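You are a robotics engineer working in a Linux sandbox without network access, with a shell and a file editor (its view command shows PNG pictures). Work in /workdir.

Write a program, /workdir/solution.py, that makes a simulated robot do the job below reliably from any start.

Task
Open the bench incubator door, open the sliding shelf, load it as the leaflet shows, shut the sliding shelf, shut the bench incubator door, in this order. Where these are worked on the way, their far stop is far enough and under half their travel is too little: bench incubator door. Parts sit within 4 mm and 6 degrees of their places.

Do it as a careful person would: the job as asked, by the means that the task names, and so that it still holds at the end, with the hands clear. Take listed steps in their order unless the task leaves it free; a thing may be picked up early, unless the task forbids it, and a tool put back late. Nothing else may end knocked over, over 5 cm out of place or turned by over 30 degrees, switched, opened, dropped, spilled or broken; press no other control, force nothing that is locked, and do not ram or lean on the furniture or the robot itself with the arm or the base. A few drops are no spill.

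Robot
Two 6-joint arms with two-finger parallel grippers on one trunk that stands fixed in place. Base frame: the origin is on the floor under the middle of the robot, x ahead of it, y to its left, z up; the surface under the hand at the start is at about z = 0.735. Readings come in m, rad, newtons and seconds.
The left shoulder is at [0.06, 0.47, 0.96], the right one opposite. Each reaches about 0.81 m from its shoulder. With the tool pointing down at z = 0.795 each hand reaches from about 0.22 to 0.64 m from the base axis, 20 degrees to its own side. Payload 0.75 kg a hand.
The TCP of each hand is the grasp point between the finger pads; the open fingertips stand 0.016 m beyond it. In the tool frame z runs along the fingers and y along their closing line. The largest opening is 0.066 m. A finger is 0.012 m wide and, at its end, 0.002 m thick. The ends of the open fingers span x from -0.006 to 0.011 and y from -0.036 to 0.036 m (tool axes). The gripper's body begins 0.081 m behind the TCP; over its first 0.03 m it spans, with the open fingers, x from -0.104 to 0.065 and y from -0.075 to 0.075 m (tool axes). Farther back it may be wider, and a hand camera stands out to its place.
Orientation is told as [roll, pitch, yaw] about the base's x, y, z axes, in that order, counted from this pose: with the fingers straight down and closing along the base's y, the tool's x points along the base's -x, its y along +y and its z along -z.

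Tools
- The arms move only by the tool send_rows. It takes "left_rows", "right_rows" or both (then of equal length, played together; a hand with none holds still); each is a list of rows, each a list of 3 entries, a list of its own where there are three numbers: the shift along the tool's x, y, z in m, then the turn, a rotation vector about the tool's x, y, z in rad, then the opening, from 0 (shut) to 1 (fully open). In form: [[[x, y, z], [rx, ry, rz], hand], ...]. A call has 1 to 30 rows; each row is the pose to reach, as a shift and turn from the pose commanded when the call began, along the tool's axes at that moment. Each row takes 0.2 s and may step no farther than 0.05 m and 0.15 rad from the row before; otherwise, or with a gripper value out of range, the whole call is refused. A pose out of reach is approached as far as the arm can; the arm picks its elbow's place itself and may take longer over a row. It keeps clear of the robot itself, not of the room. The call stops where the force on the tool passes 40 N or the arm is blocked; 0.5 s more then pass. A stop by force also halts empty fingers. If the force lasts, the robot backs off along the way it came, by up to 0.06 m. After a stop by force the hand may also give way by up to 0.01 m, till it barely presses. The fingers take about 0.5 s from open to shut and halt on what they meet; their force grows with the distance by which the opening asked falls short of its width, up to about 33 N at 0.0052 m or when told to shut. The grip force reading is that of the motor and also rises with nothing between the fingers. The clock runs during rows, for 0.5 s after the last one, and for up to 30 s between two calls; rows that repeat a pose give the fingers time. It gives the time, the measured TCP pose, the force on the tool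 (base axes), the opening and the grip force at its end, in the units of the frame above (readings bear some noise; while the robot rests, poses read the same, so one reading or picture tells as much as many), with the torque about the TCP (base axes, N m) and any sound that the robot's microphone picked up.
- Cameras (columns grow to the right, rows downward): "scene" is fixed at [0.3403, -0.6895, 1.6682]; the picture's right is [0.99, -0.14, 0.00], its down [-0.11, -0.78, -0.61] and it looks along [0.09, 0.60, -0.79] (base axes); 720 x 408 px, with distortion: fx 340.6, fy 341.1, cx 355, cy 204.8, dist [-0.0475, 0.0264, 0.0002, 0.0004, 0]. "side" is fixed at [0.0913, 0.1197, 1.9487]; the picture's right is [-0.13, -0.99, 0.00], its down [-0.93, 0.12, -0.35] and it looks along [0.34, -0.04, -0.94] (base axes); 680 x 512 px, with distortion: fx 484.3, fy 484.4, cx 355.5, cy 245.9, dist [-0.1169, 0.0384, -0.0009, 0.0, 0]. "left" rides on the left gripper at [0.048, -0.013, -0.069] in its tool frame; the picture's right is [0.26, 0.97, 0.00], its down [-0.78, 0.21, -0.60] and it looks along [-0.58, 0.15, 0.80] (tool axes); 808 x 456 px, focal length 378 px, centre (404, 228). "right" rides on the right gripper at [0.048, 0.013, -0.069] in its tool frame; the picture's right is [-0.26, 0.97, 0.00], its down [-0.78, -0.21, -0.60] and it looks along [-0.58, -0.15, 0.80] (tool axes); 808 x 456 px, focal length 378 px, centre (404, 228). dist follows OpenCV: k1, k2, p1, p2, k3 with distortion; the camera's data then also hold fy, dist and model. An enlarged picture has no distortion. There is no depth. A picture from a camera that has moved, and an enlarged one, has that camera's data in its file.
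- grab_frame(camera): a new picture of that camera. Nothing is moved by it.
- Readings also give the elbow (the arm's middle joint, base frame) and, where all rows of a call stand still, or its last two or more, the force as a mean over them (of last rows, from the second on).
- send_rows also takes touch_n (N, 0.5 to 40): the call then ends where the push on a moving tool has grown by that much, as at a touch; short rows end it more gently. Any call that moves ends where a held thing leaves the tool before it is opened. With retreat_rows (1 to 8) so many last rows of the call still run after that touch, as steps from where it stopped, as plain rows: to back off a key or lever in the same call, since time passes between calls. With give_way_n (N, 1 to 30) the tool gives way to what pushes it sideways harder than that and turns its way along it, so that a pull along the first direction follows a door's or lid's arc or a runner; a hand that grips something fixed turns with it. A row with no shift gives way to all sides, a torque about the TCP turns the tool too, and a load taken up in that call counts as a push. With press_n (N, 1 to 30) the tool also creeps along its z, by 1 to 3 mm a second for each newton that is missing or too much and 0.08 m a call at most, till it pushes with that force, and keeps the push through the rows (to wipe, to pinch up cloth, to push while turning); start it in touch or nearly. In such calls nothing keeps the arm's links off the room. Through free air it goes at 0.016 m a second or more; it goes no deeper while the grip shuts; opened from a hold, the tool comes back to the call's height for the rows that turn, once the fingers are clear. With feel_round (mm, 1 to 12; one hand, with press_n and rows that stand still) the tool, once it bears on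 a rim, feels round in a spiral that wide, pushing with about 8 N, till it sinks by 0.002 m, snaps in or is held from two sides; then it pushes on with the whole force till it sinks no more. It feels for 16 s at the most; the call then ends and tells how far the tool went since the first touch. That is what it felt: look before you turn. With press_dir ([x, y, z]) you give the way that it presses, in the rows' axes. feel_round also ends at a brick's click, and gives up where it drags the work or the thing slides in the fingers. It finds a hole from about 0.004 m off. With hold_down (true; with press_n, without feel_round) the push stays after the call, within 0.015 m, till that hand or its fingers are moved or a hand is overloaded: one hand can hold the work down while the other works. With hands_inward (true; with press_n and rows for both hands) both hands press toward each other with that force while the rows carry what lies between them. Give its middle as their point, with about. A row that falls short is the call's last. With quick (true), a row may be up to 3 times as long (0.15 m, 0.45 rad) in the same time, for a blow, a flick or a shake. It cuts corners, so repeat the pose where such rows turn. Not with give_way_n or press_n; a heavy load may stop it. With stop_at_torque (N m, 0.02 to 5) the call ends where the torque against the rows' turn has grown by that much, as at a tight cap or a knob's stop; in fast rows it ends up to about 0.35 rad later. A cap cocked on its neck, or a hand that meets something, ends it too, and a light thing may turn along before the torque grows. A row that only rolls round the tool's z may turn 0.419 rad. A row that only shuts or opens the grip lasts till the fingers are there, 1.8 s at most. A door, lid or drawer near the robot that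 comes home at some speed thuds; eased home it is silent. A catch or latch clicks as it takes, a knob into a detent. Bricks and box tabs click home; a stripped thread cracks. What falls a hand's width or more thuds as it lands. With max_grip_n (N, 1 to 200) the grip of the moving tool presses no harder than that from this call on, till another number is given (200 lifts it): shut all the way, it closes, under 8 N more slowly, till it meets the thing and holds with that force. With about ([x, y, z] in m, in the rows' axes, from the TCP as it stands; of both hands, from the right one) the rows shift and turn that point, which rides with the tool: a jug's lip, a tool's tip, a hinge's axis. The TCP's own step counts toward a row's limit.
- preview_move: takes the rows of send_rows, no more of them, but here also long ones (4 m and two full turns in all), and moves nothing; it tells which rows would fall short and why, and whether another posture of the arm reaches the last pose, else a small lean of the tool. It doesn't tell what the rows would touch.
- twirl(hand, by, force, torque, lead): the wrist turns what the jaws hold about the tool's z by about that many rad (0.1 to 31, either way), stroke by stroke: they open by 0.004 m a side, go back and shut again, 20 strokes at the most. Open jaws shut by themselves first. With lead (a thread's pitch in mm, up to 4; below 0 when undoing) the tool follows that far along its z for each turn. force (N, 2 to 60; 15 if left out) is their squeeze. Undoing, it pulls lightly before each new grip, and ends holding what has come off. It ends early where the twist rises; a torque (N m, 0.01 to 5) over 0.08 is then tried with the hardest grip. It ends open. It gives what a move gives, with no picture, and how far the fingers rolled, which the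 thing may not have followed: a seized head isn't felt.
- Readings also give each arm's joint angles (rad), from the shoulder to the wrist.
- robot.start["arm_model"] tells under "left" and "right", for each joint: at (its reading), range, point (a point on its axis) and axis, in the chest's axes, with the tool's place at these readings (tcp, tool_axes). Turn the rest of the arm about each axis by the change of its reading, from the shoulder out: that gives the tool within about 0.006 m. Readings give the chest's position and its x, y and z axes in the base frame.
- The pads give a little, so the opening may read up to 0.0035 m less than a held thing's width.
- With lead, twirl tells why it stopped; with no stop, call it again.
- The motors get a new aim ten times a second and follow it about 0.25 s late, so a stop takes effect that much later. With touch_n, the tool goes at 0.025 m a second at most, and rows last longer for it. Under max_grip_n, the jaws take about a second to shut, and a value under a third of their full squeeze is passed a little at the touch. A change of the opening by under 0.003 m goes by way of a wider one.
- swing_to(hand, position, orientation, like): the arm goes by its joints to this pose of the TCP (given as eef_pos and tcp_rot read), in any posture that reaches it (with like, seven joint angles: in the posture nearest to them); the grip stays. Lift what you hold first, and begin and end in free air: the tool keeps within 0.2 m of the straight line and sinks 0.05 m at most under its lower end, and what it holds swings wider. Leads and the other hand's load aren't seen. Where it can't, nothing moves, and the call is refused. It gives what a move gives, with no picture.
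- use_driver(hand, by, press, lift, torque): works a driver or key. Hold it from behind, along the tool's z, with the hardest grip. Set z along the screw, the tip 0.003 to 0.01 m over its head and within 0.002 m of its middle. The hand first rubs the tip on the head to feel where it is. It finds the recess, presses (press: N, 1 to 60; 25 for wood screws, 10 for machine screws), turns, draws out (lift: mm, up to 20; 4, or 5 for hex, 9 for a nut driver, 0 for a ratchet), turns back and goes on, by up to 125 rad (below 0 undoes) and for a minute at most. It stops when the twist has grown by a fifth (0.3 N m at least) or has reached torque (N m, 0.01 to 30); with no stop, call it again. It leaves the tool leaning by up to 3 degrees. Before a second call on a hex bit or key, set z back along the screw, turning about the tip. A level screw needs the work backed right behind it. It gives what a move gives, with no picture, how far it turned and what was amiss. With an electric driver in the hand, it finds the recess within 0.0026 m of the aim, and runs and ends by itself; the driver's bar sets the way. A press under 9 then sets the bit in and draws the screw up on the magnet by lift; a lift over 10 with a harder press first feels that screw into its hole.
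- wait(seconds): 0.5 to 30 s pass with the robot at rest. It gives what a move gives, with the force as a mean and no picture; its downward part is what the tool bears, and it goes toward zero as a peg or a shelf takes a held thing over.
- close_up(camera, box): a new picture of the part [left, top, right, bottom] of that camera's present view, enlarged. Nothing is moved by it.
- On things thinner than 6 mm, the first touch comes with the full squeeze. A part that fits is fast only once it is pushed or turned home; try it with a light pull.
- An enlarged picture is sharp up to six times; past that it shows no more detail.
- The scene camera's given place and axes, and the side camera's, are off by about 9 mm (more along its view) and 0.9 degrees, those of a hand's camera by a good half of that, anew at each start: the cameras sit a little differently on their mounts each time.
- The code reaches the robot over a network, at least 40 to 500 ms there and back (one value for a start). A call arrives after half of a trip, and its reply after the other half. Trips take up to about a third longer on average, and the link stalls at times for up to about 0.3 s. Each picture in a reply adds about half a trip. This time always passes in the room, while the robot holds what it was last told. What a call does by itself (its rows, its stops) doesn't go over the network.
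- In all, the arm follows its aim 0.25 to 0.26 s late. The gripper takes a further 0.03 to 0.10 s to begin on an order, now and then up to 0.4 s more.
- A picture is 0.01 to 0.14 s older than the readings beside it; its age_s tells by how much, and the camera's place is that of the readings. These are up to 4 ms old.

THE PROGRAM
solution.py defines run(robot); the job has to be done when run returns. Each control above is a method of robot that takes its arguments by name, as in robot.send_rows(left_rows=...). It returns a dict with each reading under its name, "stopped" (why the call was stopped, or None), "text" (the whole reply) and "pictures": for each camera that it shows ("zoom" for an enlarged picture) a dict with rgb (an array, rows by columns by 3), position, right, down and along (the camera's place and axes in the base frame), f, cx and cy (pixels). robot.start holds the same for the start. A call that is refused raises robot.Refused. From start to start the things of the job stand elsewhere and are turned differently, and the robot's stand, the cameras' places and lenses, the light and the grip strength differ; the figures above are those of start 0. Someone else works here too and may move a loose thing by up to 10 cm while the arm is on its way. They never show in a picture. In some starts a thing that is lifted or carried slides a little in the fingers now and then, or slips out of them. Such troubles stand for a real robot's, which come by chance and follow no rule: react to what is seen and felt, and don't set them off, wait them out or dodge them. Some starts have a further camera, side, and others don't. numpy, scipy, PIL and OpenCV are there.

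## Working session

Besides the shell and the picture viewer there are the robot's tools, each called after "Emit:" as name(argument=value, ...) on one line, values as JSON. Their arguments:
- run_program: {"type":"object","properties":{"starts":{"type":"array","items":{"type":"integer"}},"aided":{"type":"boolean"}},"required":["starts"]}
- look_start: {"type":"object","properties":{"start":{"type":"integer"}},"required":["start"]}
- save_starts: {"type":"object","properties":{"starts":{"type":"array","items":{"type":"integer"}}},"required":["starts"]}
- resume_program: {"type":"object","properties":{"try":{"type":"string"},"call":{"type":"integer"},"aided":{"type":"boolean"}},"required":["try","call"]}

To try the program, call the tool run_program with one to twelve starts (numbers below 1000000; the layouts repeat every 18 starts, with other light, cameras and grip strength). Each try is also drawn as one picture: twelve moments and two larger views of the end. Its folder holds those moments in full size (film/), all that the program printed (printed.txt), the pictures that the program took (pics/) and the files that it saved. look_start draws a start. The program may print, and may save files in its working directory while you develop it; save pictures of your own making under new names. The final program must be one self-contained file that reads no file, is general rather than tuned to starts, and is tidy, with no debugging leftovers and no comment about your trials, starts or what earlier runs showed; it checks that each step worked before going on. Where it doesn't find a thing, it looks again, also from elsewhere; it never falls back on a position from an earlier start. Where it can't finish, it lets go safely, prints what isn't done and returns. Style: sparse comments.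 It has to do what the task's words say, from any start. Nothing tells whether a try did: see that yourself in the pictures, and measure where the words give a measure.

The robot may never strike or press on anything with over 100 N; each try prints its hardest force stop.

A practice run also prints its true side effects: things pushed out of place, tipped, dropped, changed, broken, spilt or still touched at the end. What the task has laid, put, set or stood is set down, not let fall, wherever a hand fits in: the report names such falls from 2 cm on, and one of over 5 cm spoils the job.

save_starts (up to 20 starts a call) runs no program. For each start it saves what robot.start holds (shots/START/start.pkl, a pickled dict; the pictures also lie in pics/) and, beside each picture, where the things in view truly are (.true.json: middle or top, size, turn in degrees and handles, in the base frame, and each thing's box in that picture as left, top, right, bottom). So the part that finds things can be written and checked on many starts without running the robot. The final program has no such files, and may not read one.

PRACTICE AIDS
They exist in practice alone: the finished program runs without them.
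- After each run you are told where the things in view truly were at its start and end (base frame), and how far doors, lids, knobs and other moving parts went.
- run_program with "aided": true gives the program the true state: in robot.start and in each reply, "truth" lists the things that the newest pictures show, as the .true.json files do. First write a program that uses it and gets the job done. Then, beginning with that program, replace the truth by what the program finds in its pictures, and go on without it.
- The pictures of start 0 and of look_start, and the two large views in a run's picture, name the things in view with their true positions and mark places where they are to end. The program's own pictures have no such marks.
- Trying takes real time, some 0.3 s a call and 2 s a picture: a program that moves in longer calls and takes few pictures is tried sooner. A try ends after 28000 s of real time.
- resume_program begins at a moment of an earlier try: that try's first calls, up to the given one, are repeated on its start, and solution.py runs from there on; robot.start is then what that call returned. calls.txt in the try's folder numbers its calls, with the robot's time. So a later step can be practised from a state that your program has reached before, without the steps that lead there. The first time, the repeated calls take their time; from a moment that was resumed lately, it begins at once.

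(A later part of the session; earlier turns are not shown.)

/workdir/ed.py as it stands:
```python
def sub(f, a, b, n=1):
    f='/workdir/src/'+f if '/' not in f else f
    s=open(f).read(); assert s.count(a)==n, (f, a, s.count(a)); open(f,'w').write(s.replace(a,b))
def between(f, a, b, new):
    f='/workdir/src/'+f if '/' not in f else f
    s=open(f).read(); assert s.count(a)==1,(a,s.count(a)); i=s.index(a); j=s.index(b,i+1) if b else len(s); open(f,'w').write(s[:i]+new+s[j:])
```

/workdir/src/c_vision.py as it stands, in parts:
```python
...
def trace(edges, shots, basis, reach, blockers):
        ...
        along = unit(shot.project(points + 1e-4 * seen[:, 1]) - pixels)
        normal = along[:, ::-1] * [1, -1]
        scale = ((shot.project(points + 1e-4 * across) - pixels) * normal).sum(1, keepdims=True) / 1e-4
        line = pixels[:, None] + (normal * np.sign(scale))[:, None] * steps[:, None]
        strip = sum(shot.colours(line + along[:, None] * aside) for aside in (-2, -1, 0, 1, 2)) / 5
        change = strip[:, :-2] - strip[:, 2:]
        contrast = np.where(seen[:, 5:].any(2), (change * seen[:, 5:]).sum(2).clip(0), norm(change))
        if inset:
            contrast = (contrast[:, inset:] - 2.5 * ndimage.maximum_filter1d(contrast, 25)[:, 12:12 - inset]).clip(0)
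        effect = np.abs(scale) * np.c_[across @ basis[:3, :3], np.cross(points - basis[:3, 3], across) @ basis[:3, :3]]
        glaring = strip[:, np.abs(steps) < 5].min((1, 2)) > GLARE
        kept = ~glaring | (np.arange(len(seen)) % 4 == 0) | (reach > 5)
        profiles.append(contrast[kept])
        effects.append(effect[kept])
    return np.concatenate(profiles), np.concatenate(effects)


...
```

```bash
cd /workdir; cat src/f_find.py src/g_plan.py
```

```text
# ---------------------------------------------------------------- finding things

CELL = 0.002
GOOD_FIT, POOR_FIT = 0.33, 0.2
AREA = np.array([(0.18, -0.7), (0.76, 0.72)])


def likeness(shot, tint):
    """How much of a tint each pixel has, against the picture's own grey."""
    rgb = cv2.blur(shot.rgb, (3, 3)).astype(np.float32) + 20
    return np.log(rgb) @ np.float32(tint) * 2.5


def slopes(shots, tint, low, size, height, blockers):
    """A map, at one height, of how the likeness to a tint changes, averaged over the pictures."""
    total, views = np.zeros((2, *size), np.float32), np.full(size, 0.15, np.float32)
    for shot in shots:
        first, last = (np.clip((shot.eye[:2] + reach - low) / CELL, 0, size).astype(int) for reach in (-0.3, 0.3))
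        if min(last - first) < 8:
            continue
        window = np.s_[first[0]:last[0], first[1]:last[1]]
        points = np.dstack([*(np.mgrid[window] * CELL + low[:, None, None]), np.full(last - first, height)])
        coarse = points[2::4, 2::4]
        seen = shot.shows(coarse.reshape(-1, 3), blockers).reshape(coarse.shape[:2]).astype(np.float32)
        seen = cv2.resize(seen, points.shape[1::-1]) > 0.99
        weight = seen * unit(shot.eye - points)[..., 2] ** 2
        pixels = shot.project(points).astype(np.float32)
        level = cv2.remap(likeness(shot, tint), pixels[..., 0], pixels[..., 1], cv2.INTER_LINEAR)
        slope = np.array(np.gradient(cv2.GaussianBlur(level, (0, 0), 0.8)))
        total[(..., *window)] += weight * slope / (np.hypot(*slope) + 0.15)
        views[window] += weight
    return total / views


def spot(kind, shots, floor, blockers, area=AREA, most=3):
    """Fits of the likeliest things of a kind that stand at the height of floor."""
    size = ((area[1] - area[0]) / CELL).astype(int)
    field = slopes(shots, kind.tint, area[0], size, floor + kind.mark_at[2], blockers)
    yaws, scores = np.arange(1 if kind.round else 30) * np.pi / 30, []
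    for yaw in yaws:
        shape = np.zeros((91, 91), np.uint8)
        corners = kind.mark @ about(2, yaw)[:2, :2].T / (1000 * CELL) + 45
        cv2.fillPoly(shape, [np.round(corners[:, ::-1] * 16).astype(np.int32)], 255, cv2.LINE_AA, 4)
        pattern = np.array(np.gradient(shape.astype(np.float32)))
        pattern /= np.hypot(*pattern).sum()
        scores.append(sum(cv2.filter2D(field[k], -1, pattern[k], borderType=cv2.BORDER_CONSTANT) for k in (0, 1)))
    best, fits = np.max(scores, 0), []
    for _ in range(most):
        i, j = np.unravel_index(best.argmax(), size)
        if best[i, j] < 0.12:
            break
        place = flat(*(area[0] + CELL * np.array([i, j])), floor, yaws[np.argmax([score[i, j] for score in scores])])
        spread = [0.005, 0.005, 0.005, 0, 0, 0 if kind.round else 0.12]
        fit = max((Fit(kind.edges, place @ flat(yaw=yaw) @ flat(-kind.mark_at[0]), shots, spread, blockers)
                   for yaw in (0, np.pi)), key=lambda fit: fit.support * fit.count)
        fit.score = best[i, j]
        fits.append(fit)
        cv2.circle(best, (int(j), int(i)), 15, 0, -1)
    return fits


def find_cabinet(shots):
    """The incubator's frame, by way of its two red displays."""
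    digits = [np.zeros((0, 3))]
    for shot in shots:
        red, green, blue = cv2.split(shot.rgb.astype(np.float32))
        lit = (red > 90) & (red > 2.5 * np.maximum(green, blue)) & (cv2.blur(green, (9, 9)) < 60)
        digits.append(shot.on_level(np.argwhere(lit)[:, ::-1], TABLE + 0.224))
    digits = np.concatenate(digits)[:, :2]
    digits = digits[((digits > AREA[0]) & (digits < AREA[1])).all(1)]
    if len(digits) < 30:
        return None
    some = digits[::1 + len(digits) // 500]
    crowd = (np.abs(some[:, None] - some) < [0.02, 0.065]).all(2)
    x, y = np.percentile(some[crowd[crowd.sum(1).argmax()]], [10, 90], axis=0).mean(0)
    fit = best_fit(Fit(CABINET_EDGES, flat(x, y + 0.094 + shift, TABLE), shots, [0.015, 0.015, 0.006, 0, 0, 0.06])
                   for shift in (-0.02, 0, 0.02))
    dbg('cabinet', len(digits), x, y + 0.094, fit.support, fit.count, fit.frame[:3, 3] * 1e3, np.degrees(yaw_of(fit.frame)))  # DEV
    return fit.frame if fit.support > 0.3 else None


# ---------------------------------------------------------------- planning

ROOMY = 0.012
TOUCHING = 500
DOOR_OPEN, DOOR_ENOUGH, DOOR_SHUT = np.radians([80, 78, 0.8])
SHELF_OUT, SHELF_ENOUGH = 0.201, 0.192
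LEVERS = np.array([0.55, 0.5, 0.4, 0.22, 0.22, 0.11])


class Thing:
    def __init__(self, kind, frame):
        self.kind, self.frame = kind, frame
        self.lost = self.seated = False

    @property
    def solid(self):
        return carry(self.frame, self.kind.solid)

    @property
    def points(self):
        return carry(self.frame, self.kind.edges[::5, 0])


class Bench:
    """Where everything is believed to be."""

    def __init__(self, cabinet):
        self.cabinet = cabinet
        self.angle, self.deck = 0.0, self.deck_at(0)
        self.things, self.tray = [], join()

    def door_at(self, angle):
        return self.cabinet @ flat(-0.0038, -0.17, 0, angle)

    def deck_at(self, out):
        return self.cabinet @ flat(0.1187 - out, 0, 0.088)

    @property
    def out(self):
        return -(inverse(self.deck_at(0)) @ self.deck)[0, 3]

    def bearing(self, tool):
        """The angle of the door at which its handle would be at this hand."""
        x, y = (inverse(self.door_at(0)) @ tool)[:2, 3]
        return np.arctan2(-x, y)

    def on_shelf(self, thing):
        return thing.frame[2, 3] > self.deck[2, 3] - 0.01

    def slide(self, deck):
        for thing in filter(self.on_shelf, self.things):
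            thing.frame = deck @ inverse(self.deck) @ thing.frame
        self.deck = deck

    def with_deck(self, deck):
        other = copy.copy(self)
        other.things = [copy.copy(thing) if self.on_shelf(thing) else thing for thing in self.things]
        other.slide(deck)
        return other

    def opened(self, out, angle=DOOR_OPEN):
        later = self.with_deck(self.deck_at(out))
        later.angle = angle
        return later

    def fittings(self):
        return join(carry(self.door_at(self.angle), join(DOOR, DOOR_HANDLE)), carry(self.deck, join(SHELF, SHELF_HANDLE)))

    def furniture(self):
        return join(GROUND, self.tray, carry(self.cabinet, join(ROOM, CABINET)), self.fittings())

    def solids(self, without=None):
        return join(self.furniture(), *[thing.solid for thing in self.things if thing is not without])

    def fit(self, thing, shots, doubt):
        tilt = 12 * doubt * self.on_shelf(thing)
        spread = [doubt, doubt, 0.002 + tilt / 25, tilt, tilt, 0 if thing.kind.round else 20 * doubt]
        fit = thing.kind.fit(thing.frame, shots, spread, self.solids(thing))
        dbg('    fit', thing.kind.name, len(shots), round(fit.support, 2), fit.count, fit.change * 1e3, 'off', off(thing.kind, fit.frame))  # DEV
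        return fit

    def refit(self, thing, shots, doubt):
        fit = self.fit(thing, shots, doubt)
        if fit.support > GOOD_FIT:
            thing.frame, thing.lost = fit.frame, False
        return fit.support > GOOD_FIT

    def refit_shelf(self, shots, spread, shifts=(0,)):
        guesses = [self.deck @ flat(shift) for shift in shifts]
        for _ in range(2):
            fit = best_fit(Fit(SHELF_EDGES, deck, shots, spread, self.with_deck(deck).solids()) for deck in guesses)
            guesses = [fit.frame]
        dbg('    shelf', len(shots), round(fit.support, 2), fit.count, (fit.frame - self.deck)[:3, 3] * 1e3, off(None, fit.frame), moving())  # DEV
        if fit.support > POOR_FIT:
            self.slide(fit.frame)
        return fit.support > POOR_FIT

    def misses(self, thing, shot, blockers):
        """Whether a picture has a good view of a thing's place, and the thing is not there."""
        blockers, sight = join(blockers, self.solids(thing)), shot.eye - thing.frame[:3, 3]
        if norm(sight) > 0.3 or unit(sight)[2] < 0.6 or shot.shows(thing.points, blockers).mean() < 0.4:
            return False
        fit = thing.kind.fit(thing.frame, [shot], [0.003, 0.003, 0.002, 0, 0, 0.03], blockers)
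        if fit.support < GOOD_FIT: dbg('    MISSES?', thing.kind.name, round(fit.support, 2), fit.count, sight, off(thing.kind, thing.frame))  # DEV
        return fit.count > 30 and fit.support < POOR_FIT


class Seat:
    """A place in the leaflet's load, on the shelf or on what is in another seat."""

    def __init__(self, kind, nest, offset, base=None):
        self.kind, self.nest, self.offset, self.base = kind, NESTS[nest], offset, base
        self.depth = WELL_DEPTH if base else self.nest.height - offset[2, 3]
        self.filled, self.slack = False, flat()

    def frame(self, bench):
        return (self.base.frame(bench) @ self.base.slack if self.base else bench.deck @ self.nest.frame) @ self.offset

    def takes(self, thing, bench):
        """Whether a thing sits flat in this seat, and if so, where within its play."""
        offset = min(inverse(self.frame(bench)) @ thing.frame @ self.kind.turns, key=lambda way: abs(yaw_of(way)))
        errors = (carry(offset, self.kind.solid) - self.kind.solid).reshape(-1, 3)
        dbg('    CHECK', off(self.kind, thing.frame), 'seat', off(self.kind, self.frame(bench)), 'err', errors.mean(0) * 1e3, errors[:, 2].max() * 1e3, thing.lost)  # DEV
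        self.filled = thing.seated = not thing.lost and norm(errors.mean(0)[:2]) < 0.003 and errors[:, 2].max() < 0.0045
        if self.filled:
            self.slack = flat(*offset[:2, 3], 0, yaw_of(offset))
            thing.frame = self.frame(bench) @ self.slack
        return self.filled

    def goal(self, bench):
        """Where a full grip can bring the thing: above the pan's seat there is only room for a pinch."""
        return bench.deck @ PAN_WAY[0] if self.kind is PAN else self.frame(bench)


def leaflet():
    carrier, across = Seat(CARRIER, "carrier", flat()), flat(yaw=np.pi / 2)
    return [Seat(PAN, "pan", across), Seat(LOGGER, "logger", across), carrier,
            *[Seat(DISH, "carrier", flat(*well), carrier) for well in WELLS],
            *[Seat(kind, name, flat(z=0.026 * level)) for name, kind in FLASKS.items() for level in range(3)]]


def shifted(frames, shifts):
    return frames + pose(np.zeros(np.shape(shifts) + (3,)), shifts) * [[1], [1], [1], [0]]


def hazard(arm, tools, gap, world, load=join(), roomy=ROOMY):
    """How risky each pose of the hand is; over TOUCHING where it is out of reach or touches something."""
    q = arm.angles(tools)
    allowed = arm.allows(q)
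    result, q = np.full(allowed.shape, 10.0 * TOUCHING), q[allowed]
    costs = 60 * (0.55 - q[:, 4]).clip(0) + 70 * (0.8 - q[:, 2] + arm.crook).clip(0)
    costs += 40 * (0.15 - np.minimum(q - arm.limits[:, 0], arm.limits[:, 1] - q)).clip(0).sum(1)
    for first in range(0, len(q), 1000):
        solids = arm_solids(arm, q[first:first + 1000], min(gap, SPAN), load)
        room = clearance(solids.reshape(-1, 1, 8, 3), world, roomy).reshape(solids.shape[:2])
        costs[first:first + 1000] += (17 * (1 - room / roomy) ** 3 + TOUCHING * (room < 0.0005)).sum(1)
    result[allowed] = costs
    return result


def way_out(arm, tool, gap, world, length, load=join()):
    """The pose that the roomiest straight move of this length, more or less upward, leads to."""
    ways = unit(np.vstack([UP, -tool[:3, 2], *[np.c_[circle(lean, count=12), np.ones(12)] for lean in (0.3, 0.8, 2)]]))
    tools = shifted(tool, ways[:, None] * np.linspace(0, length, int(length / 0.005))[1:, None])
    return tools[np.argmin(hazard(arm, tools, gap, world, load).mean(1) + 0.7 * (np.arange(len(ways)) > 1)), -1]


def depth_of(kind, frame, world):
    """How far a thing has to rise to be above whatever hems it in."""
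    lifts = np.arange(0.004, 0.075, 0.001)
    free = clearance(carry(frame, kind.solid) + lifts[:, None, None, None] * UP, world) > 0.0035
    return lifts[free.argmax()]


def levelled(arm, q, up, wanted):
    """Joint angles with the hand tipped about the wrist, so that its direction up points as wanted."""
    tool, points, _ = arm.frames(q)
    now = tool[:, :3, :3] @ up
    axis = np.cross(now, wanted)
    spin = unit(axis) * np.arctan2(norm(axis), (now * wanted).sum(1))[:, None]
    rotation = Rotation.from_rotvec(spin).as_matrix() @ tool[:, :3, :3]
    return arm.angles(pose(rotation, points[:, 5] + arm.hand * rotation[..., 2]))


class Roadmap:
    """Legs through free air between two sets of joint angles. A load, whose upward axis is up, stays level."""

    def __init__(self, arm, ends, gap, world, load=join(), up=None):
        self.arm, self.ends, self.gap, self.world, self.load, self.up = arm, np.array(ends), gap, world, load, up
        self.at_ends = self.room(self.ends)

    def room(self, q):
        return clearance(arm_solids(self.arm, q, self.gap, self.load), self.world, 0.03)

    def free(self, q, margin):
        near_ends = (self.at_ends - 0.001 + 0.07 * norm((q[:, None] - self.ends) * LEVERS)).min(1)
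        return self.arm.allows(q, 0.06) & (self.room(q) > np.minimum(margin, near_ends))

    def leg(self, first, last):
        share = np.linspace(0, 1, 3 + int(norm((last - first) * LEVERS) / 0.008))[:, None]
        q = first + share * (last - first)
        if self.up is None:
            return q
        ups = self.arm.forward([first, last])[:, :3, :3] @ self.up
        return levelled(self.arm, q, self.up, unit(ups[0] + share * (ups[1] - ups[0])))

    def stops(self, count, daring):
        share = RANDOM.uniform(-1.5, 2.5, (count, 1)).clip(0, 1)
        noise = RANDOM.normal(size=(count, 6)) / LEVERS * RANDOM.choice([0, 0.2, 1], (count, 1)) * daring
        tools = self.arm.forward(self.ends[0] + share * (self.ends[1] - self.ends[0]) + noise)
        q = self.arm.angles(shifted(tools, RANDOM.uniform(0, (1.06 - tools[:, 2, 3:]).clip(0.03)) * UP))
        return q if self.up is None else levelled(self.arm, q, self.up, UP)

    def search(self, nodes, margin):
        costs = norm((nodes[:, None] - nodes) * LEVERS) + 0.1
        legs = {}
        for _ in range(2000):
            before, chain = dijkstra(costs, indices=1, return_predecessors=True)[1], [0]
            while before[chain[-1]] >= 0:
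                chain.append(before[chain[-1]])
            for a, b in itertools.pairwise(chain):
                if (a, b) not in legs:
                    q = self.leg(nodes[a], nodes[b])
                    if (np.abs(np.diff(q, axis=0)).max() > 0.25 or not self.free(q[::6], margin).all()
                            or not self.free(q, margin).all()):
                        costs[a, b] = costs[b, a] = 0
                        break
                    legs[a, b] = q
            else:
                return [legs[pair] for pair in itertools.pairwise(chain)]
        return []

    def exits(self, end, stops, margin):
        """Corners of ways from an end to some of the stops, found by growing branches toward them."""
        branches, found = [[end]], []
        for number, stop in enumerate(stops):
            branch = min(branches[:1 + number % 3 * len(stops)], key=lambda way: norm((way[-1] - stop) * LEVERS))
            q = self.leg(branch[-1], stop)
            free = self.free(q[:20], margin)
            free = self.free(q, margin) if free.all() else free
            if free.all():
                found.append(branch[1:] + [stop])
                if len(found) == 4:
                    break
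            elif free.argmin() > 3:
                branches.append(branch + [q[free.argmin() - 2]])
        return [corner for way in found for corner in way]

    def legs(self):
        legs = self.search(self.ends, 0.02)
        for margin, daring in ((0.02, 0.05), (0.015, 0.1), (0.011, 0.07), (0.008, 0.15), (0.005, 0.1)):
            if legs:
                break
            stops = self.stops(200, daring)
            stops = stops[self.free(stops, margin)]
            exits = [self.exits(end, stops[30:], margin) for end in self.ends]
            if all(exits):
                legs = self.search(np.vstack([self.ends, *exits, stops[:30]]), margin)
        if not legs:
            raise Retry(f"no free way for the {self.arm.name} arm")
        return legs


def hold_costs(kind, holds, frames, world, seated=False):
    """The hazard of each hold (arm, grasp) at each frame, for each of the thing's equal turns."""
    frames, costs = frames[..., None, :, :] @ kind.turns, []
    for arm, grasp in holds:
        tools = frames @ grasp.tool
        cost = hazard(arm, tools, grasp.ajar if seated else grasp.wide, world)
        usable = cost < TOUCHING
        if not seated:
            cost[usable] += np.max([hazard(arm, shifted(tools[usable], lift * UP), grasp.width, world).clip(0, most)
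                                    for lift, most in ((0.015, 200), (0.035, 100), (0.06, 60))], 0)
        costs.append(cost)
    return np.array(costs)


def in_the_open(kind, spots, world):
    """At which spots a thing can be lifted straight up, clear of everything."""
    solids = kind.solid @ np.swapaxes(spots[:, None, :3, :3], 2, 3) + spots[:, None, None, :3, 3]
    return np.all([clearance(solids + lift * UP, world) > 0.013 for lift in (0.016, 0.05, 0.08, 0.11)], 0)


def free_spots(kind, world):
    yaws = np.arange(0, 2 * np.pi / len(kind.turns) - 0.01, np.pi / 8)
    spots = np.array([flat(x, y, TABLE, yaw) for x in np.r_[0.235:0.3:0.01, 0.315:0.56:0.02]
                      for y in np.arange(-0.5, 0.66, 0.025) for yaw in yaws])
    spots = spots[(spots[:, 0, :3] @ kind.solid.reshape(-1, 3).T).min(1) + spots[:, 0, 3] > 0.21]
    return spots[in_the_open(kind, spots, world)]


class Move:
    """One carry: which arm takes the thing, how, and to which spot on the table (None: to its goal)."""

    def __init__(self, cost, thing, hold, spot=None):
        self.cost, self.thing, (self.arm, self.grasp), self.spot = cost, thing, hold, spot


class Router:
    """Ways to bring a thing to a goal, directly or by setting it down for another hold."""

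    def __init__(self, arms, thing, goal, now, later, keep_clear=join()):
        self.thing, self.goal, self.keep_clear = thing, goal, keep_clear
        self.now, self.later = now.solids(thing), later.solids(thing)
        self.holds = list(itertools.product(arms, thing.kind.grasps))
        self.own = np.array([grasp.cost for _, grasp in self.holds])
        self.here = hold_costs(thing.kind, self.holds, thing.frame, self.now).min(1)
        self.there = 2 * hold_costs(thing.kind, self.holds, goal, self.later, True).min(1)
        self.there += [20 * (arm.side < 0) for arm, _ in self.holds]

    def direct(self):
        costs = self.here + self.own + self.there
        return Move(costs.min(), self.thing, self.holds[costs.argmin()])

    def best_at(self, spots, costs, world):
        order = np.argsort(costs.reshape(2, -1))[:, :5] + [[0], [len(costs) // 2]]
        order = order[costs[order] <= max(TOUCHING, costs.min())]
        totals = hold_costs(self.thing.kind, [self.holds[k] for k in order], spots, world).min(2) + costs[order, None]
        return totals.min(0), order[totals.argmin(0)]

    def relay(self):
        spots = free_spots(self.thing.kind, join(self.now, self.thing.solid, self.keep_clear))
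        first, choice = self.best_at(spots, self.here + self.own, self.now)
        first += 15 + 10 * (norm((spots - self.thing.frame)[:, :2, 3]) + norm((spots - self.goal)[:, :2, 3]))
        usable = first <= max(TOUCHING, first.min())
        spots, first, choice = spots[usable], first[usable], choice[usable]
        placer = self.holds[self.there.argmin()][0]
        for onward in (self.there, self.there.min() + np.array([80 if arm is placer else 160 for arm, _ in self.holds])):
            costs = first + self.best_at(spots, onward + self.own, self.later)[0]
            if costs.min() < TOUCHING:
                break
        return Move(costs.min(), self.thing, self.holds[choice[costs.argmin()]], spots[costs.argmin()])
```

```bash
cd /workdir; cat src/d_calib.py src/z_dev.py; cat mk.sh lg; cat exp/ld.py; cat /tmp/f.py
```

```text
# ---------------------------------------------------------------- calibration

FINGER_EDGES = (((0, 0, 15.55), (7, 0.1, 15.8)), ((-2.3, 0.17, 13), (-15.7, 3.8, -25)),
                ((9.02, 2.6, 13), (14.01, 13.63, -12)))
FAULTS = [0.02, 0.015, 0.015, 0.05, 0.05, 0.05, 0.008, 0.008, 0.008, 0.012, 0.012, 0.012]


def features(shot):
    grey = cv2.cvtColor(shot.rgb, cv2.COLOR_RGB2GRAY)
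    dark = cv2.morphologyEx((grey < 60).astype(np.uint8), cv2.MORPH_OPEN, np.ones((15, 15)))
    sift = cv2.SIFT_create(700, contrastThreshold=0.02, enable_precise_upscale=True)
    keys, codes = sift.detectAndCompute(grey, 1 - cv2.dilate(dark, np.ones((19, 19))))
    small = [i for i, key in enumerate(keys) if key.size < 14]
    if len(small) < 2:
        return np.zeros((2, 3)), np.zeros((2, 128))
    return shot.rays(np.array([keys[i].pt for i in small])), unit(np.sqrt(codes[small]))


def matches(shots):
    """Pairs of rays that look at the same spot: both pictures' numbers, then both rays."""
    found, rows = [features(shot) for shot in shots], []
    for i, j in itertools.combinations(range(len(shots)), 2):
        likeness = found[i][1] @ found[j][1].T
        a, b = np.arange(len(likeness)), likeness.argmax(1)
        top, mutual = likeness[a, b], likeness.argmax(0)[b] == a
        likeness[a, b] = 0
        sure = mutual & (1 - top < 0.6 * (1 - likeness.max(1)))
        rows.append(np.c_[np.tile([i, j], (sure.sum(), 1)), found[i][0][sure], found[j][0][b[sure]]])
    rows = np.concatenate(rows)
    return rows[:, 0].astype(int), rows[:, 1].astype(int), rows[:, 2:5], rows[:, 5:]


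def finger_fit(arm, shots):
    """How the fingers, the only sharp thing in the mean of an arm's pictures, lie before its camera."""
    mean = copy.copy(shots[0])
    mean.rgb = (sum(shot.rgb.astype(np.float32) for shot in shots) / len(shots)).astype(np.uint8)
    half = 500 * np.mean([shot.gap for shot in shots])
    mean.free = np.pad(np.ones_like(mean.free)[8:-8, 8:-8], 8)
    edges = np.concatenate([edge(*((np.array(line) + [0, half, 0]) * [1, side, 1]), (0, 0, -1), (0, 0, -1), False, 0, 1)
                            for line in FINGER_EDGES for side in (1, -1)])
    return Fit(edges, mean.tool, [mean], [0.003, 0.003, 0.005, 0.003, 0.003, 0.01], basis=mean.camera)


class Calibration:
    """Finds joint offsets and camera mounts that make matched rays meet."""

    def __init__(self, arms, shots):
        self.arms, self.shots = arms, shots
        self.pairs = matches(shots)
        self.values = np.zeros(24 + 6 * len(shots))
        self.firmness = np.diag(np.r_[FAULTS * 2, np.tile([1.5e-4] * 3 + [5e-4] * 3, len(shots))] ** -2.0)
        self.pull = np.zeros(len(self.values))
        for arm in arms:
            mounts = np.mean([shot.given_mount for shot in self.of(arm)], 0)
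            arm.given_mount = pose(Rotation.from_matrix(mounts[:3, :3]).as_matrix(), mounts[:3, 3])
        self.apply()
        self.solve((30, 20, 20, 12, 8, 5, 3, 2, 2, 1.5, 1, 1))
        for number, arm in enumerate(arms):
            fit, part = finger_fit(arm, self.of(arm)), slice(12 * number + 6, 12 * number + 12)
            dbg('fingers', arm.name, round(fit.support, 2), fit.change * 1e3)  # DEV
            if fit.support > 0.6:
                soften = np.linalg.inv(np.eye(6) + fit.firmness @ np.diag([1.5e-4] * 3 + [1e-3] * 3) ** 2)
                self.firmness[part, part] += soften @ fit.firmness
                self.pull[part] = soften @ (fit.firmness @ (self.values[part] - fit.change) - fit.pull)
        self.solve((1.5, 1, 0.7, 0.7, 0.5, 0.5))

    def of(self, arm):
        return [shot for shot in self.shots if shot.arm is arm]

    def apply(self):
        for arm, faults in zip(self.arms, self.values[:24].reshape(2, 12)):
            arm.offsets, arm.mount = faults[:6].copy(), arm.given_mount @ twist(faults[6:])
        for shot in self.shots:
            shot.locate()

    def cameras(self, loose):
        """Each picture's camera pose, and how these follow from the unknowns."""
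        count = len(self.shots)
        cameras, effect = np.zeros((count, 4, 4)), np.c_[np.zeros((6 * count, 24)), np.eye(6 * count) * loose]
        for k, (shot, own) in enumerate(zip(self.shots, self.values[24:].reshape(-1, 6))):
            _, points, axes = shot.arm.frames(shot.read + shot.arm.offsets)
            first = 12 * self.arms.index(shot.arm)
            effect[6 * k:6 * k + 6, first:first + 12] = np.c_[np.c_[np.cross(axes, shot.eye - points), axes].T,
                                                              np.kron(np.eye(2), shot.camera[:3, :3])]
            cameras[k] = pose(turn(own[3:]) @ shot.camera[:3, :3], shot.eye + own[:3])
        return cameras, effect

    def solve(self, widths):
        i, j, first, second = self.pairs
        count, six = len(self.shots), np.arange(6)
        for width in widths:
            cameras, effect = self.cameras(width < 1.9)
            a = np.einsum("nij,nj->ni", cameras[i, :3, :3], first)
            b = np.einsum("nij,nj->ni", cameras[j, :3, :3], second)
            base, plane = cameras[j, :3, 3] - cameras[i, :3, 3], np.cross(a, b)
            turn_a, turn_b = np.cross(a, np.cross(b, base)), np.cross(b, np.cross(base, a))
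            pixel = np.hypot(norm(turn_a), norm(turn_b)) / self.shots[0].focal + 1e-9
            misses = (plane * base).sum(1) / pixel
            ahead = (np.cross(base, b) * plane).sum(1) > 0.12 * norm(plane) ** 2
            weights = ahead / (1 + (misses / width) ** 2) ** 2
            weights /= (1 + np.bincount(i * count + j, weights)[i * count + j] / 30) * max(width, 0.6) ** 2
            slopes = sparse.csr_matrix(((np.c_[-plane, turn_a, plane, turn_b] / pixel[:, None]).ravel(),
                                        np.c_[6 * i[:, None] + six, 6 * j[:, None] + six].ravel(),
                                        12 * np.arange(len(i) + 1)), (len(i), 6 * count))
            firmness = effect.T @ (slopes.T @ slopes.multiply(weights[:, None])).toarray() @ effect + self.firmness
            self.values += np.linalg.solve(firmness, self.pull - self.firmness @ self.values
                                           - effect.T @ (slopes.T @ (weights * misses)))
            self.apply()
        self.doubt = np.sqrt(np.diag(np.linalg.inv(firmness))[:24])

    def level(self, landmarks, blockers):
        """Solve again, knowing at which height each landmark (edges, frame, height) stands."""
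        effects = self.cameras(False)[1].reshape(len(self.shots), 6, -1)
        for edges, frame, height in landmarks:
            total = drift = 0
            for shot, effect in zip(self.shots, effects):
                profiles, slopes = trace(moved(frame, edges), [shot], flat(*shot.eye), 5, blockers)
                firmness = slopes.T[:3] * nearest_peaks(profiles, np.zeros(len(slopes)), 1.2)[1] @ slopes
                total, drift = total + firmness[:, :3], drift + firmness @ effect
            rise = np.linalg.solve(total, drift)[2]
            self.firmness += np.outer(rise, rise) / 0.0004 ** 2
            self.pull += rise * (rise @ self.values + height - frame[2, 3]) / 0.0004 ** 2
        self.solve((1, 0.7, 0.5, 0.5))


import glob, os, pickle, time, traceback
_run = run
_DBG = []
_S = dict(base=0, step=0, truth=[], job=None, t=0)
def dbg(*a):
    with open('dbg.txt', 'a') as f, np.printoptions(precision=1, suppress=True, linewidth=200, legacy='1.25'):
        print(f'[{_S["base"] + len(_DBG)}]', *[round(float(x), 4) if isinstance(x, float) else x for x in a], file=f)
def _to_truth():
    c = _S['job'].bench.cabinet
    return flat(0.51, round(c[1, 3] / 0.05) * 0.05, c[2, 3]) @ inverse(c)
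def off(kind, frame):
    if not _S['truth'] or not _S['job'].bench: return ''
    F = _to_truth() @ frame
    if kind is None:
        o = [t['now'] for t in _S['truth'] if t['name'] == 'sliding shelf']
        return (F[:3, 3] - [0.6287 - o[0], round(F[1, 3] / 0.05) * 0.05, 0.823]) * 1e3 if o else ''
    T = [t for t in _S['truth'] if 'size' in t and 'centre' in t and t['name'].split()[-1] == kind.name.split()[-1]]
    if not T: return ''
    P = kind.solid.reshape(-1, 3); c = carry(F, (P.min(0) + P.max(0)) / 2); t = min(T, key=lambda t: norm(c - t['centre']))
    yaw = np.radians(t['yaw'] + 90 * (kind.name[-5:] in ('flask', 'rrier')))
    return f"{((c - t['centre']) * 1e3).round(1).tolist()} {0 if kind.round else np.degrees(wrap(yaw_of(F) - yaw, np.pi)):.1f}deg tilt{t['tilt']}"
def moving(): return [t['now'] for t in _S['truth'] if 'now' in t]
def say(m): dbg('  MOVE', m.thing.kind.name, m.arm.name, round(m.cost), m.grasp.args, m.thing.frame[:2, 3] * 1e3, None if m.spot is None else (m.spot[:2, 3] * 1e3, round(float(yaw_of(m.spot)), 2)))
def checkpoint(job, name):
    job.left.link.call('wait', seconds=0.5)
    dbg('==== STEP', _S['step'], name, 't', _S['t'], 'cpu', round(time.process_time()))
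    b = job.bench
    if b:
        pickle.dump({a.name: (a.offsets, a.mount, a.given_mount) for a in job.hands}, open('cal.pkl', 'wb'))
        pickle.dump(dict(step=_S['step'], bench={k: v for k, v in vars(b).items() if k != 'things'}, things=[(t.kind.name, t.frame) for t in b.things],
                         seats=[int(np.argmin([norm((t.frame - s.frame(b))[:3, 3]) + (t.kind is not s.kind) for t in b.things])) if s.filled else None for s in job.seats], loader=job.loader.name, drawn=job.drawn,
                         hands=[{k: getattr(h, k) for k in ('offsets', 'mount', 'given_mount', 'opening')} for h in job.hands], start=_S['start']),
                    open(f'state_{_S["base"] + len(_DBG)}_{_S["t"]}.pkl', 'wb'))
    _S['step'] += 1
def restore(job, steps):
    _S['job'] = job; st = _S.get('state')
    if st:
        b = job.bench = job.left.bench = job.right.bench = Bench(st['bench']['cabinet']); vars(b).update(st['bench'])
        b.things = [Thing({k.name: k for k in STOCK}[n], f) for n, f in st['things']]
        for s, i in zip(job.seats, st['seats']):
            if i is not None: s.takes(b.things[i], b)
        job.loader = getattr(job, st.get('loader', 'left')); job.drawn = st.get('drawn', job.drawn)
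        job.left.link.call('wait', seconds=0.5)
        for h, v in zip(job.hands, st['hands']): vars(h).update(v); h.aimed = h.q; h.open_shot = h.look()
        _S['step'] = st['step']
    steps = steps[_S['step']:globals().get('LAST_STEP')]
    return experiment(job, steps) or [] if 'experiment' in globals() else steps
def _strip(r):
    r = dict(r); r['pictures'] = {c: {a: b for a, b in p.items() if a != 'rgb'} for c, p in r.get('pictures', {}).items()}
    return r
class _Spy:
    def __init__(s, robot):
        s._r = robot; s.start = robot.start; s.Refused = robot.Refused; s.last = _strip(robot.start)
        if robot.start.get('time_s', 1) > 0:
            f = min(sorted(glob.glob('/workdir/runs/*_' + os.getcwd().split('_')[-1] + '/state_*.pkl'))[::-1], key=lambda f: abs(float(f[:-4].split('_')[-1]) - robot.start['time_s']))
            _S['base'] = int(f.split('_')[-2]); _S['state'] = pickle.load(open(f, 'rb')); s.start = _S['state']['start']; dbg('resumed', f, robot.start['time_s'])
        _S['start'] = _strip(s.start)
    def __getattr__(s, name):
        def f(**k):
            try: r = getattr(s._r, name)(**k)
            except s.Refused as e:
                _DBG.append(dict(name=name, args=k, reply={'pictures': {}}, read=s.last)); dbg('REFUSED', name, e); raise
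            if 'time_s' in r: s.last = _strip(r); _S['t'] = r['time_s']
            if r.get('truth'): _S['truth'] = r['truth']
            _DBG.append(dict(name=name, args=k, reply=_strip(r), read=s.last))
            odd = [l for l in r['text'].split('\n') if not l.startswith(('time_s', 'left_', 'right_', 'chest', 'left joints', 'right joints', 'taken', 'head pan', 'stops so far')) and 'times; it has' not in l]
            if odd: dbg('REPLY', odd)
            return r
        return f
def run(robot):
    try: _run(_Spy(robot)); checkpoint(_S['job'], 'END')
    except Exception:
        dbg(traceback.format_exc()); print("CRASH")
    finally:
        dbg('cpu', time.process_time(), 'MB', __import__('resource').getrusage(0).ru_maxrss // 1024)
        pickle.dump((_S['start'], _DBG), open('log.pkl', 'wb'))
#!/bin/bash
# mk.sh [extra.py | 'python line' ...] : builds the development solution
cd /workdir; cat src/*.py > solution.py
for f in "$@"; do if [ -f "$f" ]; then cat "$f" >> solution.py; else echo "$f" >> solution.py; fi; done
python3 -m py_compile solution.py && rm -rf __pycache__
#!/bin/bash
# lg RUNDIR : compact log
grep -v '^  File\|^    [a-z~^]\|^Traceback\|^      *[~^]' /workdir/runs/$1/dbg.txt | sed 's/  */ /g; s/array//g; s/\[ /[/g; s/ \]/]/g'
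exec(open('/workdir/exp/m.py').read())
import re
L=pickle.load(open('exp/loads.pkl','rb')); K={k.name:k for k in STOCK}
link,A=mkarms(start(4))
def mk(p):
    s=Shot.__new__(Shot); s.arm=a=copy.copy(A[0]); a.mount=inverse(p['tool'])@p['camera']; s.rgb=cv2.imdecode(p['png'],1); s.gap=p['gap']; s.focal=377.8; s.centre=np.array([403.5,227.5]); s.given=np.eye(4); a.forward=lambda q:p['tool']; s.locate(); return s
def err(kind,F,seq,p):
    c=seq['cab']; F=flat(0.51,round(c[1,3]/.05)*.05,c[2,3])@inverse(c)@F
    T=[t for t in p['truth'] if 'size' in t and t['name'].split()[-1]==kind.name.split()[-1]]
    P=kind.solid.reshape(-1,3); c=carry(F,(P.min(0)+P.max(0))/2); t=min(T,key=lambda t:norm(c-t['centre']))
    yaw=np.radians(t['yaw']+90*(kind.name[-5:] in('flask','rrier')))
    return np.r_[(c-t['centre'])*1e3,0 if kind.round else np.degrees(wrap(yaw_of(F)-yaw,np.pi)),np.degrees(np.arccos(min(1,F[2,2])))-t['tilt']]
def measure(kind,g,shot,held,first):
    b=Bench(seq['cab']); f=g.fit(kind,shot,held,carry(b.deck_at([t['now'] for t in p['truth']+[dict(name='sliding shelf',now=.195)] if t['name']=='sliding shelf'][0]),SHELF)); return f,[f]
NAR=float(os.environ.get('NAR',.2)); MAR=float(os.environ.get('MAR',.08))
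R={}; IMS=[]; SH=os.environ.get("SH","").split()
for seq in L:
    kind=K[seq['kind']]; g=[g for g in kind.grasps+[PAN_PINCH] if np.allclose(g.args,seq['args'])][0]; held=inverse(flat(z=.0035*(g is PAN_PINCH))@g.tool)
    key=(kind.name.split()[-1],seq['args'][0],seq['args'][4])
    if len(sys.argv)>1 and not re.search(sys.argv[1],str(key)): continue
    for n,p in enumerate(seq['pics']):
        if re.search(r'tilt\d\d',p['old']): continue
        s=mk(p); f,fits=measure(kind,g,s,held,n==0)
        if f.support>GOOD_FIT: held=inverse(s.tool)@f.frame
        e=err(kind,s.tool@held,seq,p); o=np.array(eval(p['old'].split(']')[0]+']')+[float(p['old'].split()[3][:-3])])
        R.setdefault(key,[]).append((seq['run']+seq['arm'],e,o,n,f.support))
        if f"{seq['run'][2]+'_'+seq['run'][9:]}:{p['call']}" in SH: IMS.append(overlay(s,moved(s.tool@held,kind.edges),560,full=True))
        if len(sys.argv)>2 and n in eval(os.environ.get('I','range(99)')): print(seq['run'][2]+'_'+seq['run'][9:],p['call'],seq['args'][3:],[round(float(x.support),2) for x in fits],f.count,e.round(1),p['old'])
for k,v in R.items():
    v=[x for x in v if x[3]>0]; E=np.array([x[1] for x in v]); O=np.array([x[2] for x in v])
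    print(k,len(v),'new rms',np.sqrt((E**2).mean(0)),'max',np.abs(E).max(0).round(1),'old rms',np.sqrt((O**2).mean(0)),'max',np.abs(O).max(0),'sup',np.percentile([x[4] for x in v],[0,10,50]))
if IMS: save(grid(IMS[:int(os.environ.get('N',12))],3))
import re,sys
for l in sys.stdin:
    m=re.search(r'\] \d+ \[(.*?)\]',l)
    if m:
        e=list(map(float,m[1].split()))
        if max(map(abs,e[:3]))>3.7 or abs(e[4])>4: print(l.rstrip()[:120])
    else: print(l.rstrip())
```

```bash
cd /workdir; export OMP_NUM_THREADS=1; cat exp/m.py | head -60; python3 - <<'E'
from ed import *
sub('c_vision',"(contrast[:, inset:] - 2.5 * ndimage.maximum_filter1d(contrast, 25)[:, 12:12 - inset]).clip(0)","(contrast[:, inset:] - float(os.environ.get('FA',2.5)) * (ndimage.maximum_filter1d(contrast, 25)[:, 12:12 - inset]-float(os.environ.get('FL',0))).clip(0)).clip(0)")
E
for p in "2.5 25" "0 0"; do set -- $p; (FA=$1 FL=$2 python3 exp/ld.py 'pan' v | python3 /tmp/f.py > /tmp/o_$1_$2.txt) & done; wait; tail -n 30 /tmp/o_2.5_25.txt /tmp/o_0_0.txt
```

```text
exec(open('/workdir/exp/dv.py').read())
LYING = pose(about(1, -np.pi / 2), (0, 0, 0.015))
RINGS = [(x, y) for x in (42.3, -42.3) for y in (-22, 22)]
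M=dict(
flask=np.concatenate([prism(rectangle(72,50),0,26), outline(rectangle(26,40,15.5),26.2,2), moved(LYING,prism(circle(10.7),43,59,lid=True,step=2))]),
pan=np.concatenate([prism(rectangle(130,50),0,24,lid=True), outline(rectangle(120,40),21)]),
logger=prism(rectangle(50,30),0,20,2,step=2),
carrier=np.concatenate([prism(rectangle(128,86),0,4),prism(rectangle(6,38),4,34,lid=True)]),
dish=np.concatenate([prism(circle(19.5),0,12,lid=True), outline(circle(16.5),4)]))
def kind(t):
    for k in M:
        if k in t['name'].split()[-1]: return k
def tframe(t):
    k=kind(t); F=flat(*t['centre'][:2],t['foot_top_z'][0],np.radians(t['yaw']))
    if k=='flask': F=F@flat(yaw=np.pi/2)@flat(0.0115)
    if k=='carrier': F=F@flat(yaw=np.pi/2)
    return F
def truths(S):
    T={}
    for s in S:
        for t in s.truth or []:
            if kind(t): T[(t['name'],tuple(t['centre']))]=t
    return sorted(T.values(),key=kind)
==> /tmp/o_2.5_25.txt <==
4_1 94 (0.25, 0, 0.0, 0.0) [0.75] 83 [ 0.2 -4.8 -0.6  0.   0.5] [2.2, -4.3, 1.2] -0.1deg tilt0
4_1 192 (0.52, 1, 1.6, 0.0) [0.65] 65 [ 3.2 -4.  -2.9  0.2 -0.5] [1.8, -4.2, -1.9] 0.3deg tilt4
4_1 195 (0.52, 1, 1.6, 0.0) [0.79] 65 [ 3.2 -3.8 -3.8  0.4 -0.6] [1.8, -3.9, -2.8] 0.6deg tilt1
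4_1 197 (0.52, 1, 1.6, 0.0) [0.82] 65 [ 3.3 -3.6 -3.9  0.  -0.2] [1.9, -4.1, -2.9] 0.2deg tilt1
4_1 201 (0.52, 1, 1.6, 0.0) [0.78] 65 [ 3.4 -4.2 -3.2  0.  -0.5] [1.9, -4.4, -2.1] 0.2deg tilt1
4_1 203 (0.52, 1, 1.6, 0.0) [0.74] 65 [ 3.7 -4.1 -3.9  0.1 -0.4] [2.1, -4.3, -2.8] 0.2deg tilt1
4_13 267 (0, 0, 0.0, 0.0) [0.1] 74 [ 0.5  1.5  6.1 -0.4 -0.2] [0.7, 1.1, -1.0] -0.3deg tilt1
4_13 334 (0.52, 1, 1.6, 0.0) [0.57] 33 [ 1.4 -1.  -0.6  0.3 -4.4] [-3.1, 0.7, 3.4] 0.4deg tilt9
4_3 200 (0, 0, 0.0, 0.0) [0.63] 80 [ 4.5 -2.7 -4.7 -0.5  0.4] [3.9, -2.5, -4.4] -0.5deg tilt0
4_8 213 (0, 0, 0.0, 0.0) [0.26] 79 [ 0.9  0.7  5.6 -0.1 -0.7] [1.2, -6.2, 11.9] -0.2deg tilt1
4_8 220 (0, 0, 0.0, 0.0) [0.3] 85 [ 0.7  0.5  5.5 -0.5  2.6] [1.1, -7.0, 11.7] -0.4deg tilt0
4_8 251 (0, 0, 0.0, 0.0) [0.37] 82 [ 0.1 -1.6  5.7  0.2  6.9] [-2.3, 2.7, 9.7] -0.1deg tilt0
4_8 257 (0, 0, 0.0, 0.0) [0.2] 81 [1.  1.1 5.4 0.4 6.9] [1.2, -7.2, 12.2] -0.1deg tilt1
4_8 264 (0, 0, 0.0, 0.0) [0.22] 81 [1.7 1.  4.7 0.7 5.9] [1.8, -7.7, 10.8] 0.2deg tilt0
4_8 267 (0, 0, 0.0, 0.0) [0.24] 81 [1.1 1.9 5.  0.2 5.7] [1.2, -6.5, 12.0] -0.2deg tilt1
4_8 274 (0, 0, 0.0, 0.0) [0.22] 81 [0.8 1.2 4.9 0.5 4.7] [0.9, -7.4, 11.8] 0.2deg tilt0
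4_8 277 (0, 0, 0.0, 0.0) [0.25] 81 [1.3 1.1 5.3 0.3 3.5] [1.4, -7.5, 12.2] 0.0deg tilt1
4_8 284 (0, 0, 0.0, 0.0) [0.28] 84 [1.4 1.9 5.1 0.6 3.5] [1.5, -7.1, 12.1] 0.3deg tilt0
4_8 287 (0, 0, 0.0, 0.0) [0.22] 81 [1.5 1.9 4.9 0.3 2.7] [1.6, -7.1, 11.9] 0.0deg tilt1
4_8 294 (0, 0, 0.0, 0.0) [0.32] 84 [1.3 2.1 5.1 0.3 2.5] [1.4, -7.0, 12.1] 0.1deg tilt0
('pan', 50, 0) 51 new rms [1.04 1.68 2.89 0.31 2.  ] max [2.7 3.4 6.1 0.7 6.9] old rms [1.17 4.13 6.39 0.27] max [ 2.5  7.8 12.2  0.6] sup [0.1  0.21 0.36]
('pan', 2.4, 1) 122 new rms [1.37 1.41 1.66 0.73 0.88] max [3.7 4.2 3.9 2.6 4.4] old rms [1.88 1.52 1.53 0.61] max [4.1 4.4 3.5 2. ] sup [0.5  0.57 0.65]

==> /tmp/o_0_0.txt <==
4_1 94 (0.25, 0, 0.0, 0.0) [0.75] 83 [ 0.2 -4.8 -0.6  0.   0.5] [2.2, -4.3, 1.2] -0.1deg tilt0
4_1 192 (0.52, 1, 1.6, 0.0) [0.65] 65 [ 3.2 -4.  -2.9  0.2 -0.5] [1.8, -4.2, -1.9] 0.3deg tilt4
4_1 195 (0.52, 1, 1.6, 0.0) [0.79] 65 [ 3.2 -3.8 -3.8  0.4 -0.6] [1.8, -3.9, -2.8] 0.6deg tilt1
4_1 197 (0.52, 1, 1.6, 0.0) [0.82] 65 [ 3.3 -3.6 -3.9  0.  -0.2] [1.9, -4.1, -2.9] 0.2deg tilt1
4_1 201 (0.52, 1, 1.6, 0.0) [0.78] 65 [ 3.4 -4.2 -3.2  0.  -0.5] [1.9, -4.4, -2.1] 0.2deg tilt1
4_1 203 (0.52, 1, 1.6, 0.0) [0.74] 65 [ 3.7 -4.1 -3.9  0.1 -0.4] [2.1, -4.3, -2.8] 0.2deg tilt1
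4_13 267 (0, 0, 0.0, 0.0) [0.1] 74 [ 0.5  1.5  6.1 -0.4 -0.2] [0.7, 1.1, -1.0] -0.3deg tilt1
4_13 334 (0.52, 1, 1.6, 0.0) [0.57] 33 [ 1.4 -1.  -0.6  0.3 -4.4] [-3.1, 0.7, 3.4] 0.4deg tilt9
4_3 200 (0, 0, 0.0, 0.0) [0.63] 80 [ 4.5 -2.7 -4.7 -0.5  0.4] [3.9, -2.5, -4.4] -0.5deg tilt0
4_8 213 (0, 0, 0.0, 0.0) [0.26] 79 [ 0.9  0.7  5.6 -0.1 -0.7] [1.2, -6.2, 11.9] -0.2deg tilt1
4_8 220 (0, 0, 0.0, 0.0) [0.3] 85 [ 0.7  0.5  5.5 -0.5  2.6] [1.1, -7.0, 11.7] -0.4deg tilt0
4_8 251 (0, 0, 0.0, 0.0) [0.37] 82 [ 0.1 -1.6  5.7  0.2  6.9] [-2.3, 2.7, 9.7] -0.1deg tilt0
4_8 257 (0, 0, 0.0, 0.0) [0.2] 81 [1.  1.1 5.4 0.4 6.9] [1.2, -7.2, 12.2] -0.1deg tilt1
4_8 264 (0, 0, 0.0, 0.0) [0.22] 81 [1.7 1.  4.7 0.7 5.9] [1.8, -7.7, 10.8] 0.2deg tilt0
4_8 267 (0, 0, 0.0, 0.0) [0.24] 81 [1.1 1.9 5.  0.2 5.7] [1.2, -6.5, 12.0] -0.2deg tilt1
4_8 274 (0, 0, 0.0, 0.0) [0.22] 81 [0.8 1.2 4.9 0.5 4.7] [0.9, -7.4, 11.8] 0.2deg tilt0
4_8 277 (0, 0, 0.0, 0.0) [0.25] 81 [1.3 1.1 5.3 0.3 3.5] [1.4, -7.5, 12.2] 0.0deg tilt1
4_8 284 (0, 0, 0.0, 0.0) [0.28] 84 [1.4 1.9 5.1 0.6 3.5] [1.5, -7.1, 12.1] 0.3deg tilt0
4_8 287 (0, 0, 0.0, 0.0) [0.22] 81 [1.5 1.9 4.9 0.3 2.7] [1.6, -7.1, 11.9] 0.0deg tilt1
4_8 294 (0, 0, 0.0, 0.0) [0.32] 84 [1.3 2.1 5.1 0.3 2.5] [1.4, -7.0, 12.1] 0.1deg tilt0
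('pan', 50, 0) 51 new rms [1.04 1.68 2.89 0.31 2.  ] max [2.7 3.4 6.1 0.7 6.9] old rms [1.17 4.13 6.39 0.27] max [ 2.5  7.8 12.2  0.6] sup [0.1  0.21 0.36]
('pan', 2.4, 1) 122 new rms [1.37 1.41 1.66 0.73 0.88] max [3.7 4.2 3.9 2.6 4.4] old rms [1.88 1.52 1.53 0.61] max [4.1 4.4 3.5 2. ] sup [0.5  0.57 0.65]Traceback (most recent call last):
  File "<stdin>", line 2, in <module>
  File "/workdir/ed.py", line 3, in sub
    s=open(f).read(); assert s.count(a)==n, (f, a, s.count(a)); open(f,'w').write(s.replace(a,b))
      ~~~~^^^
FileNotFoundError: [Errno 2] No such file or directory: '/workdir/src/c_vision'
```

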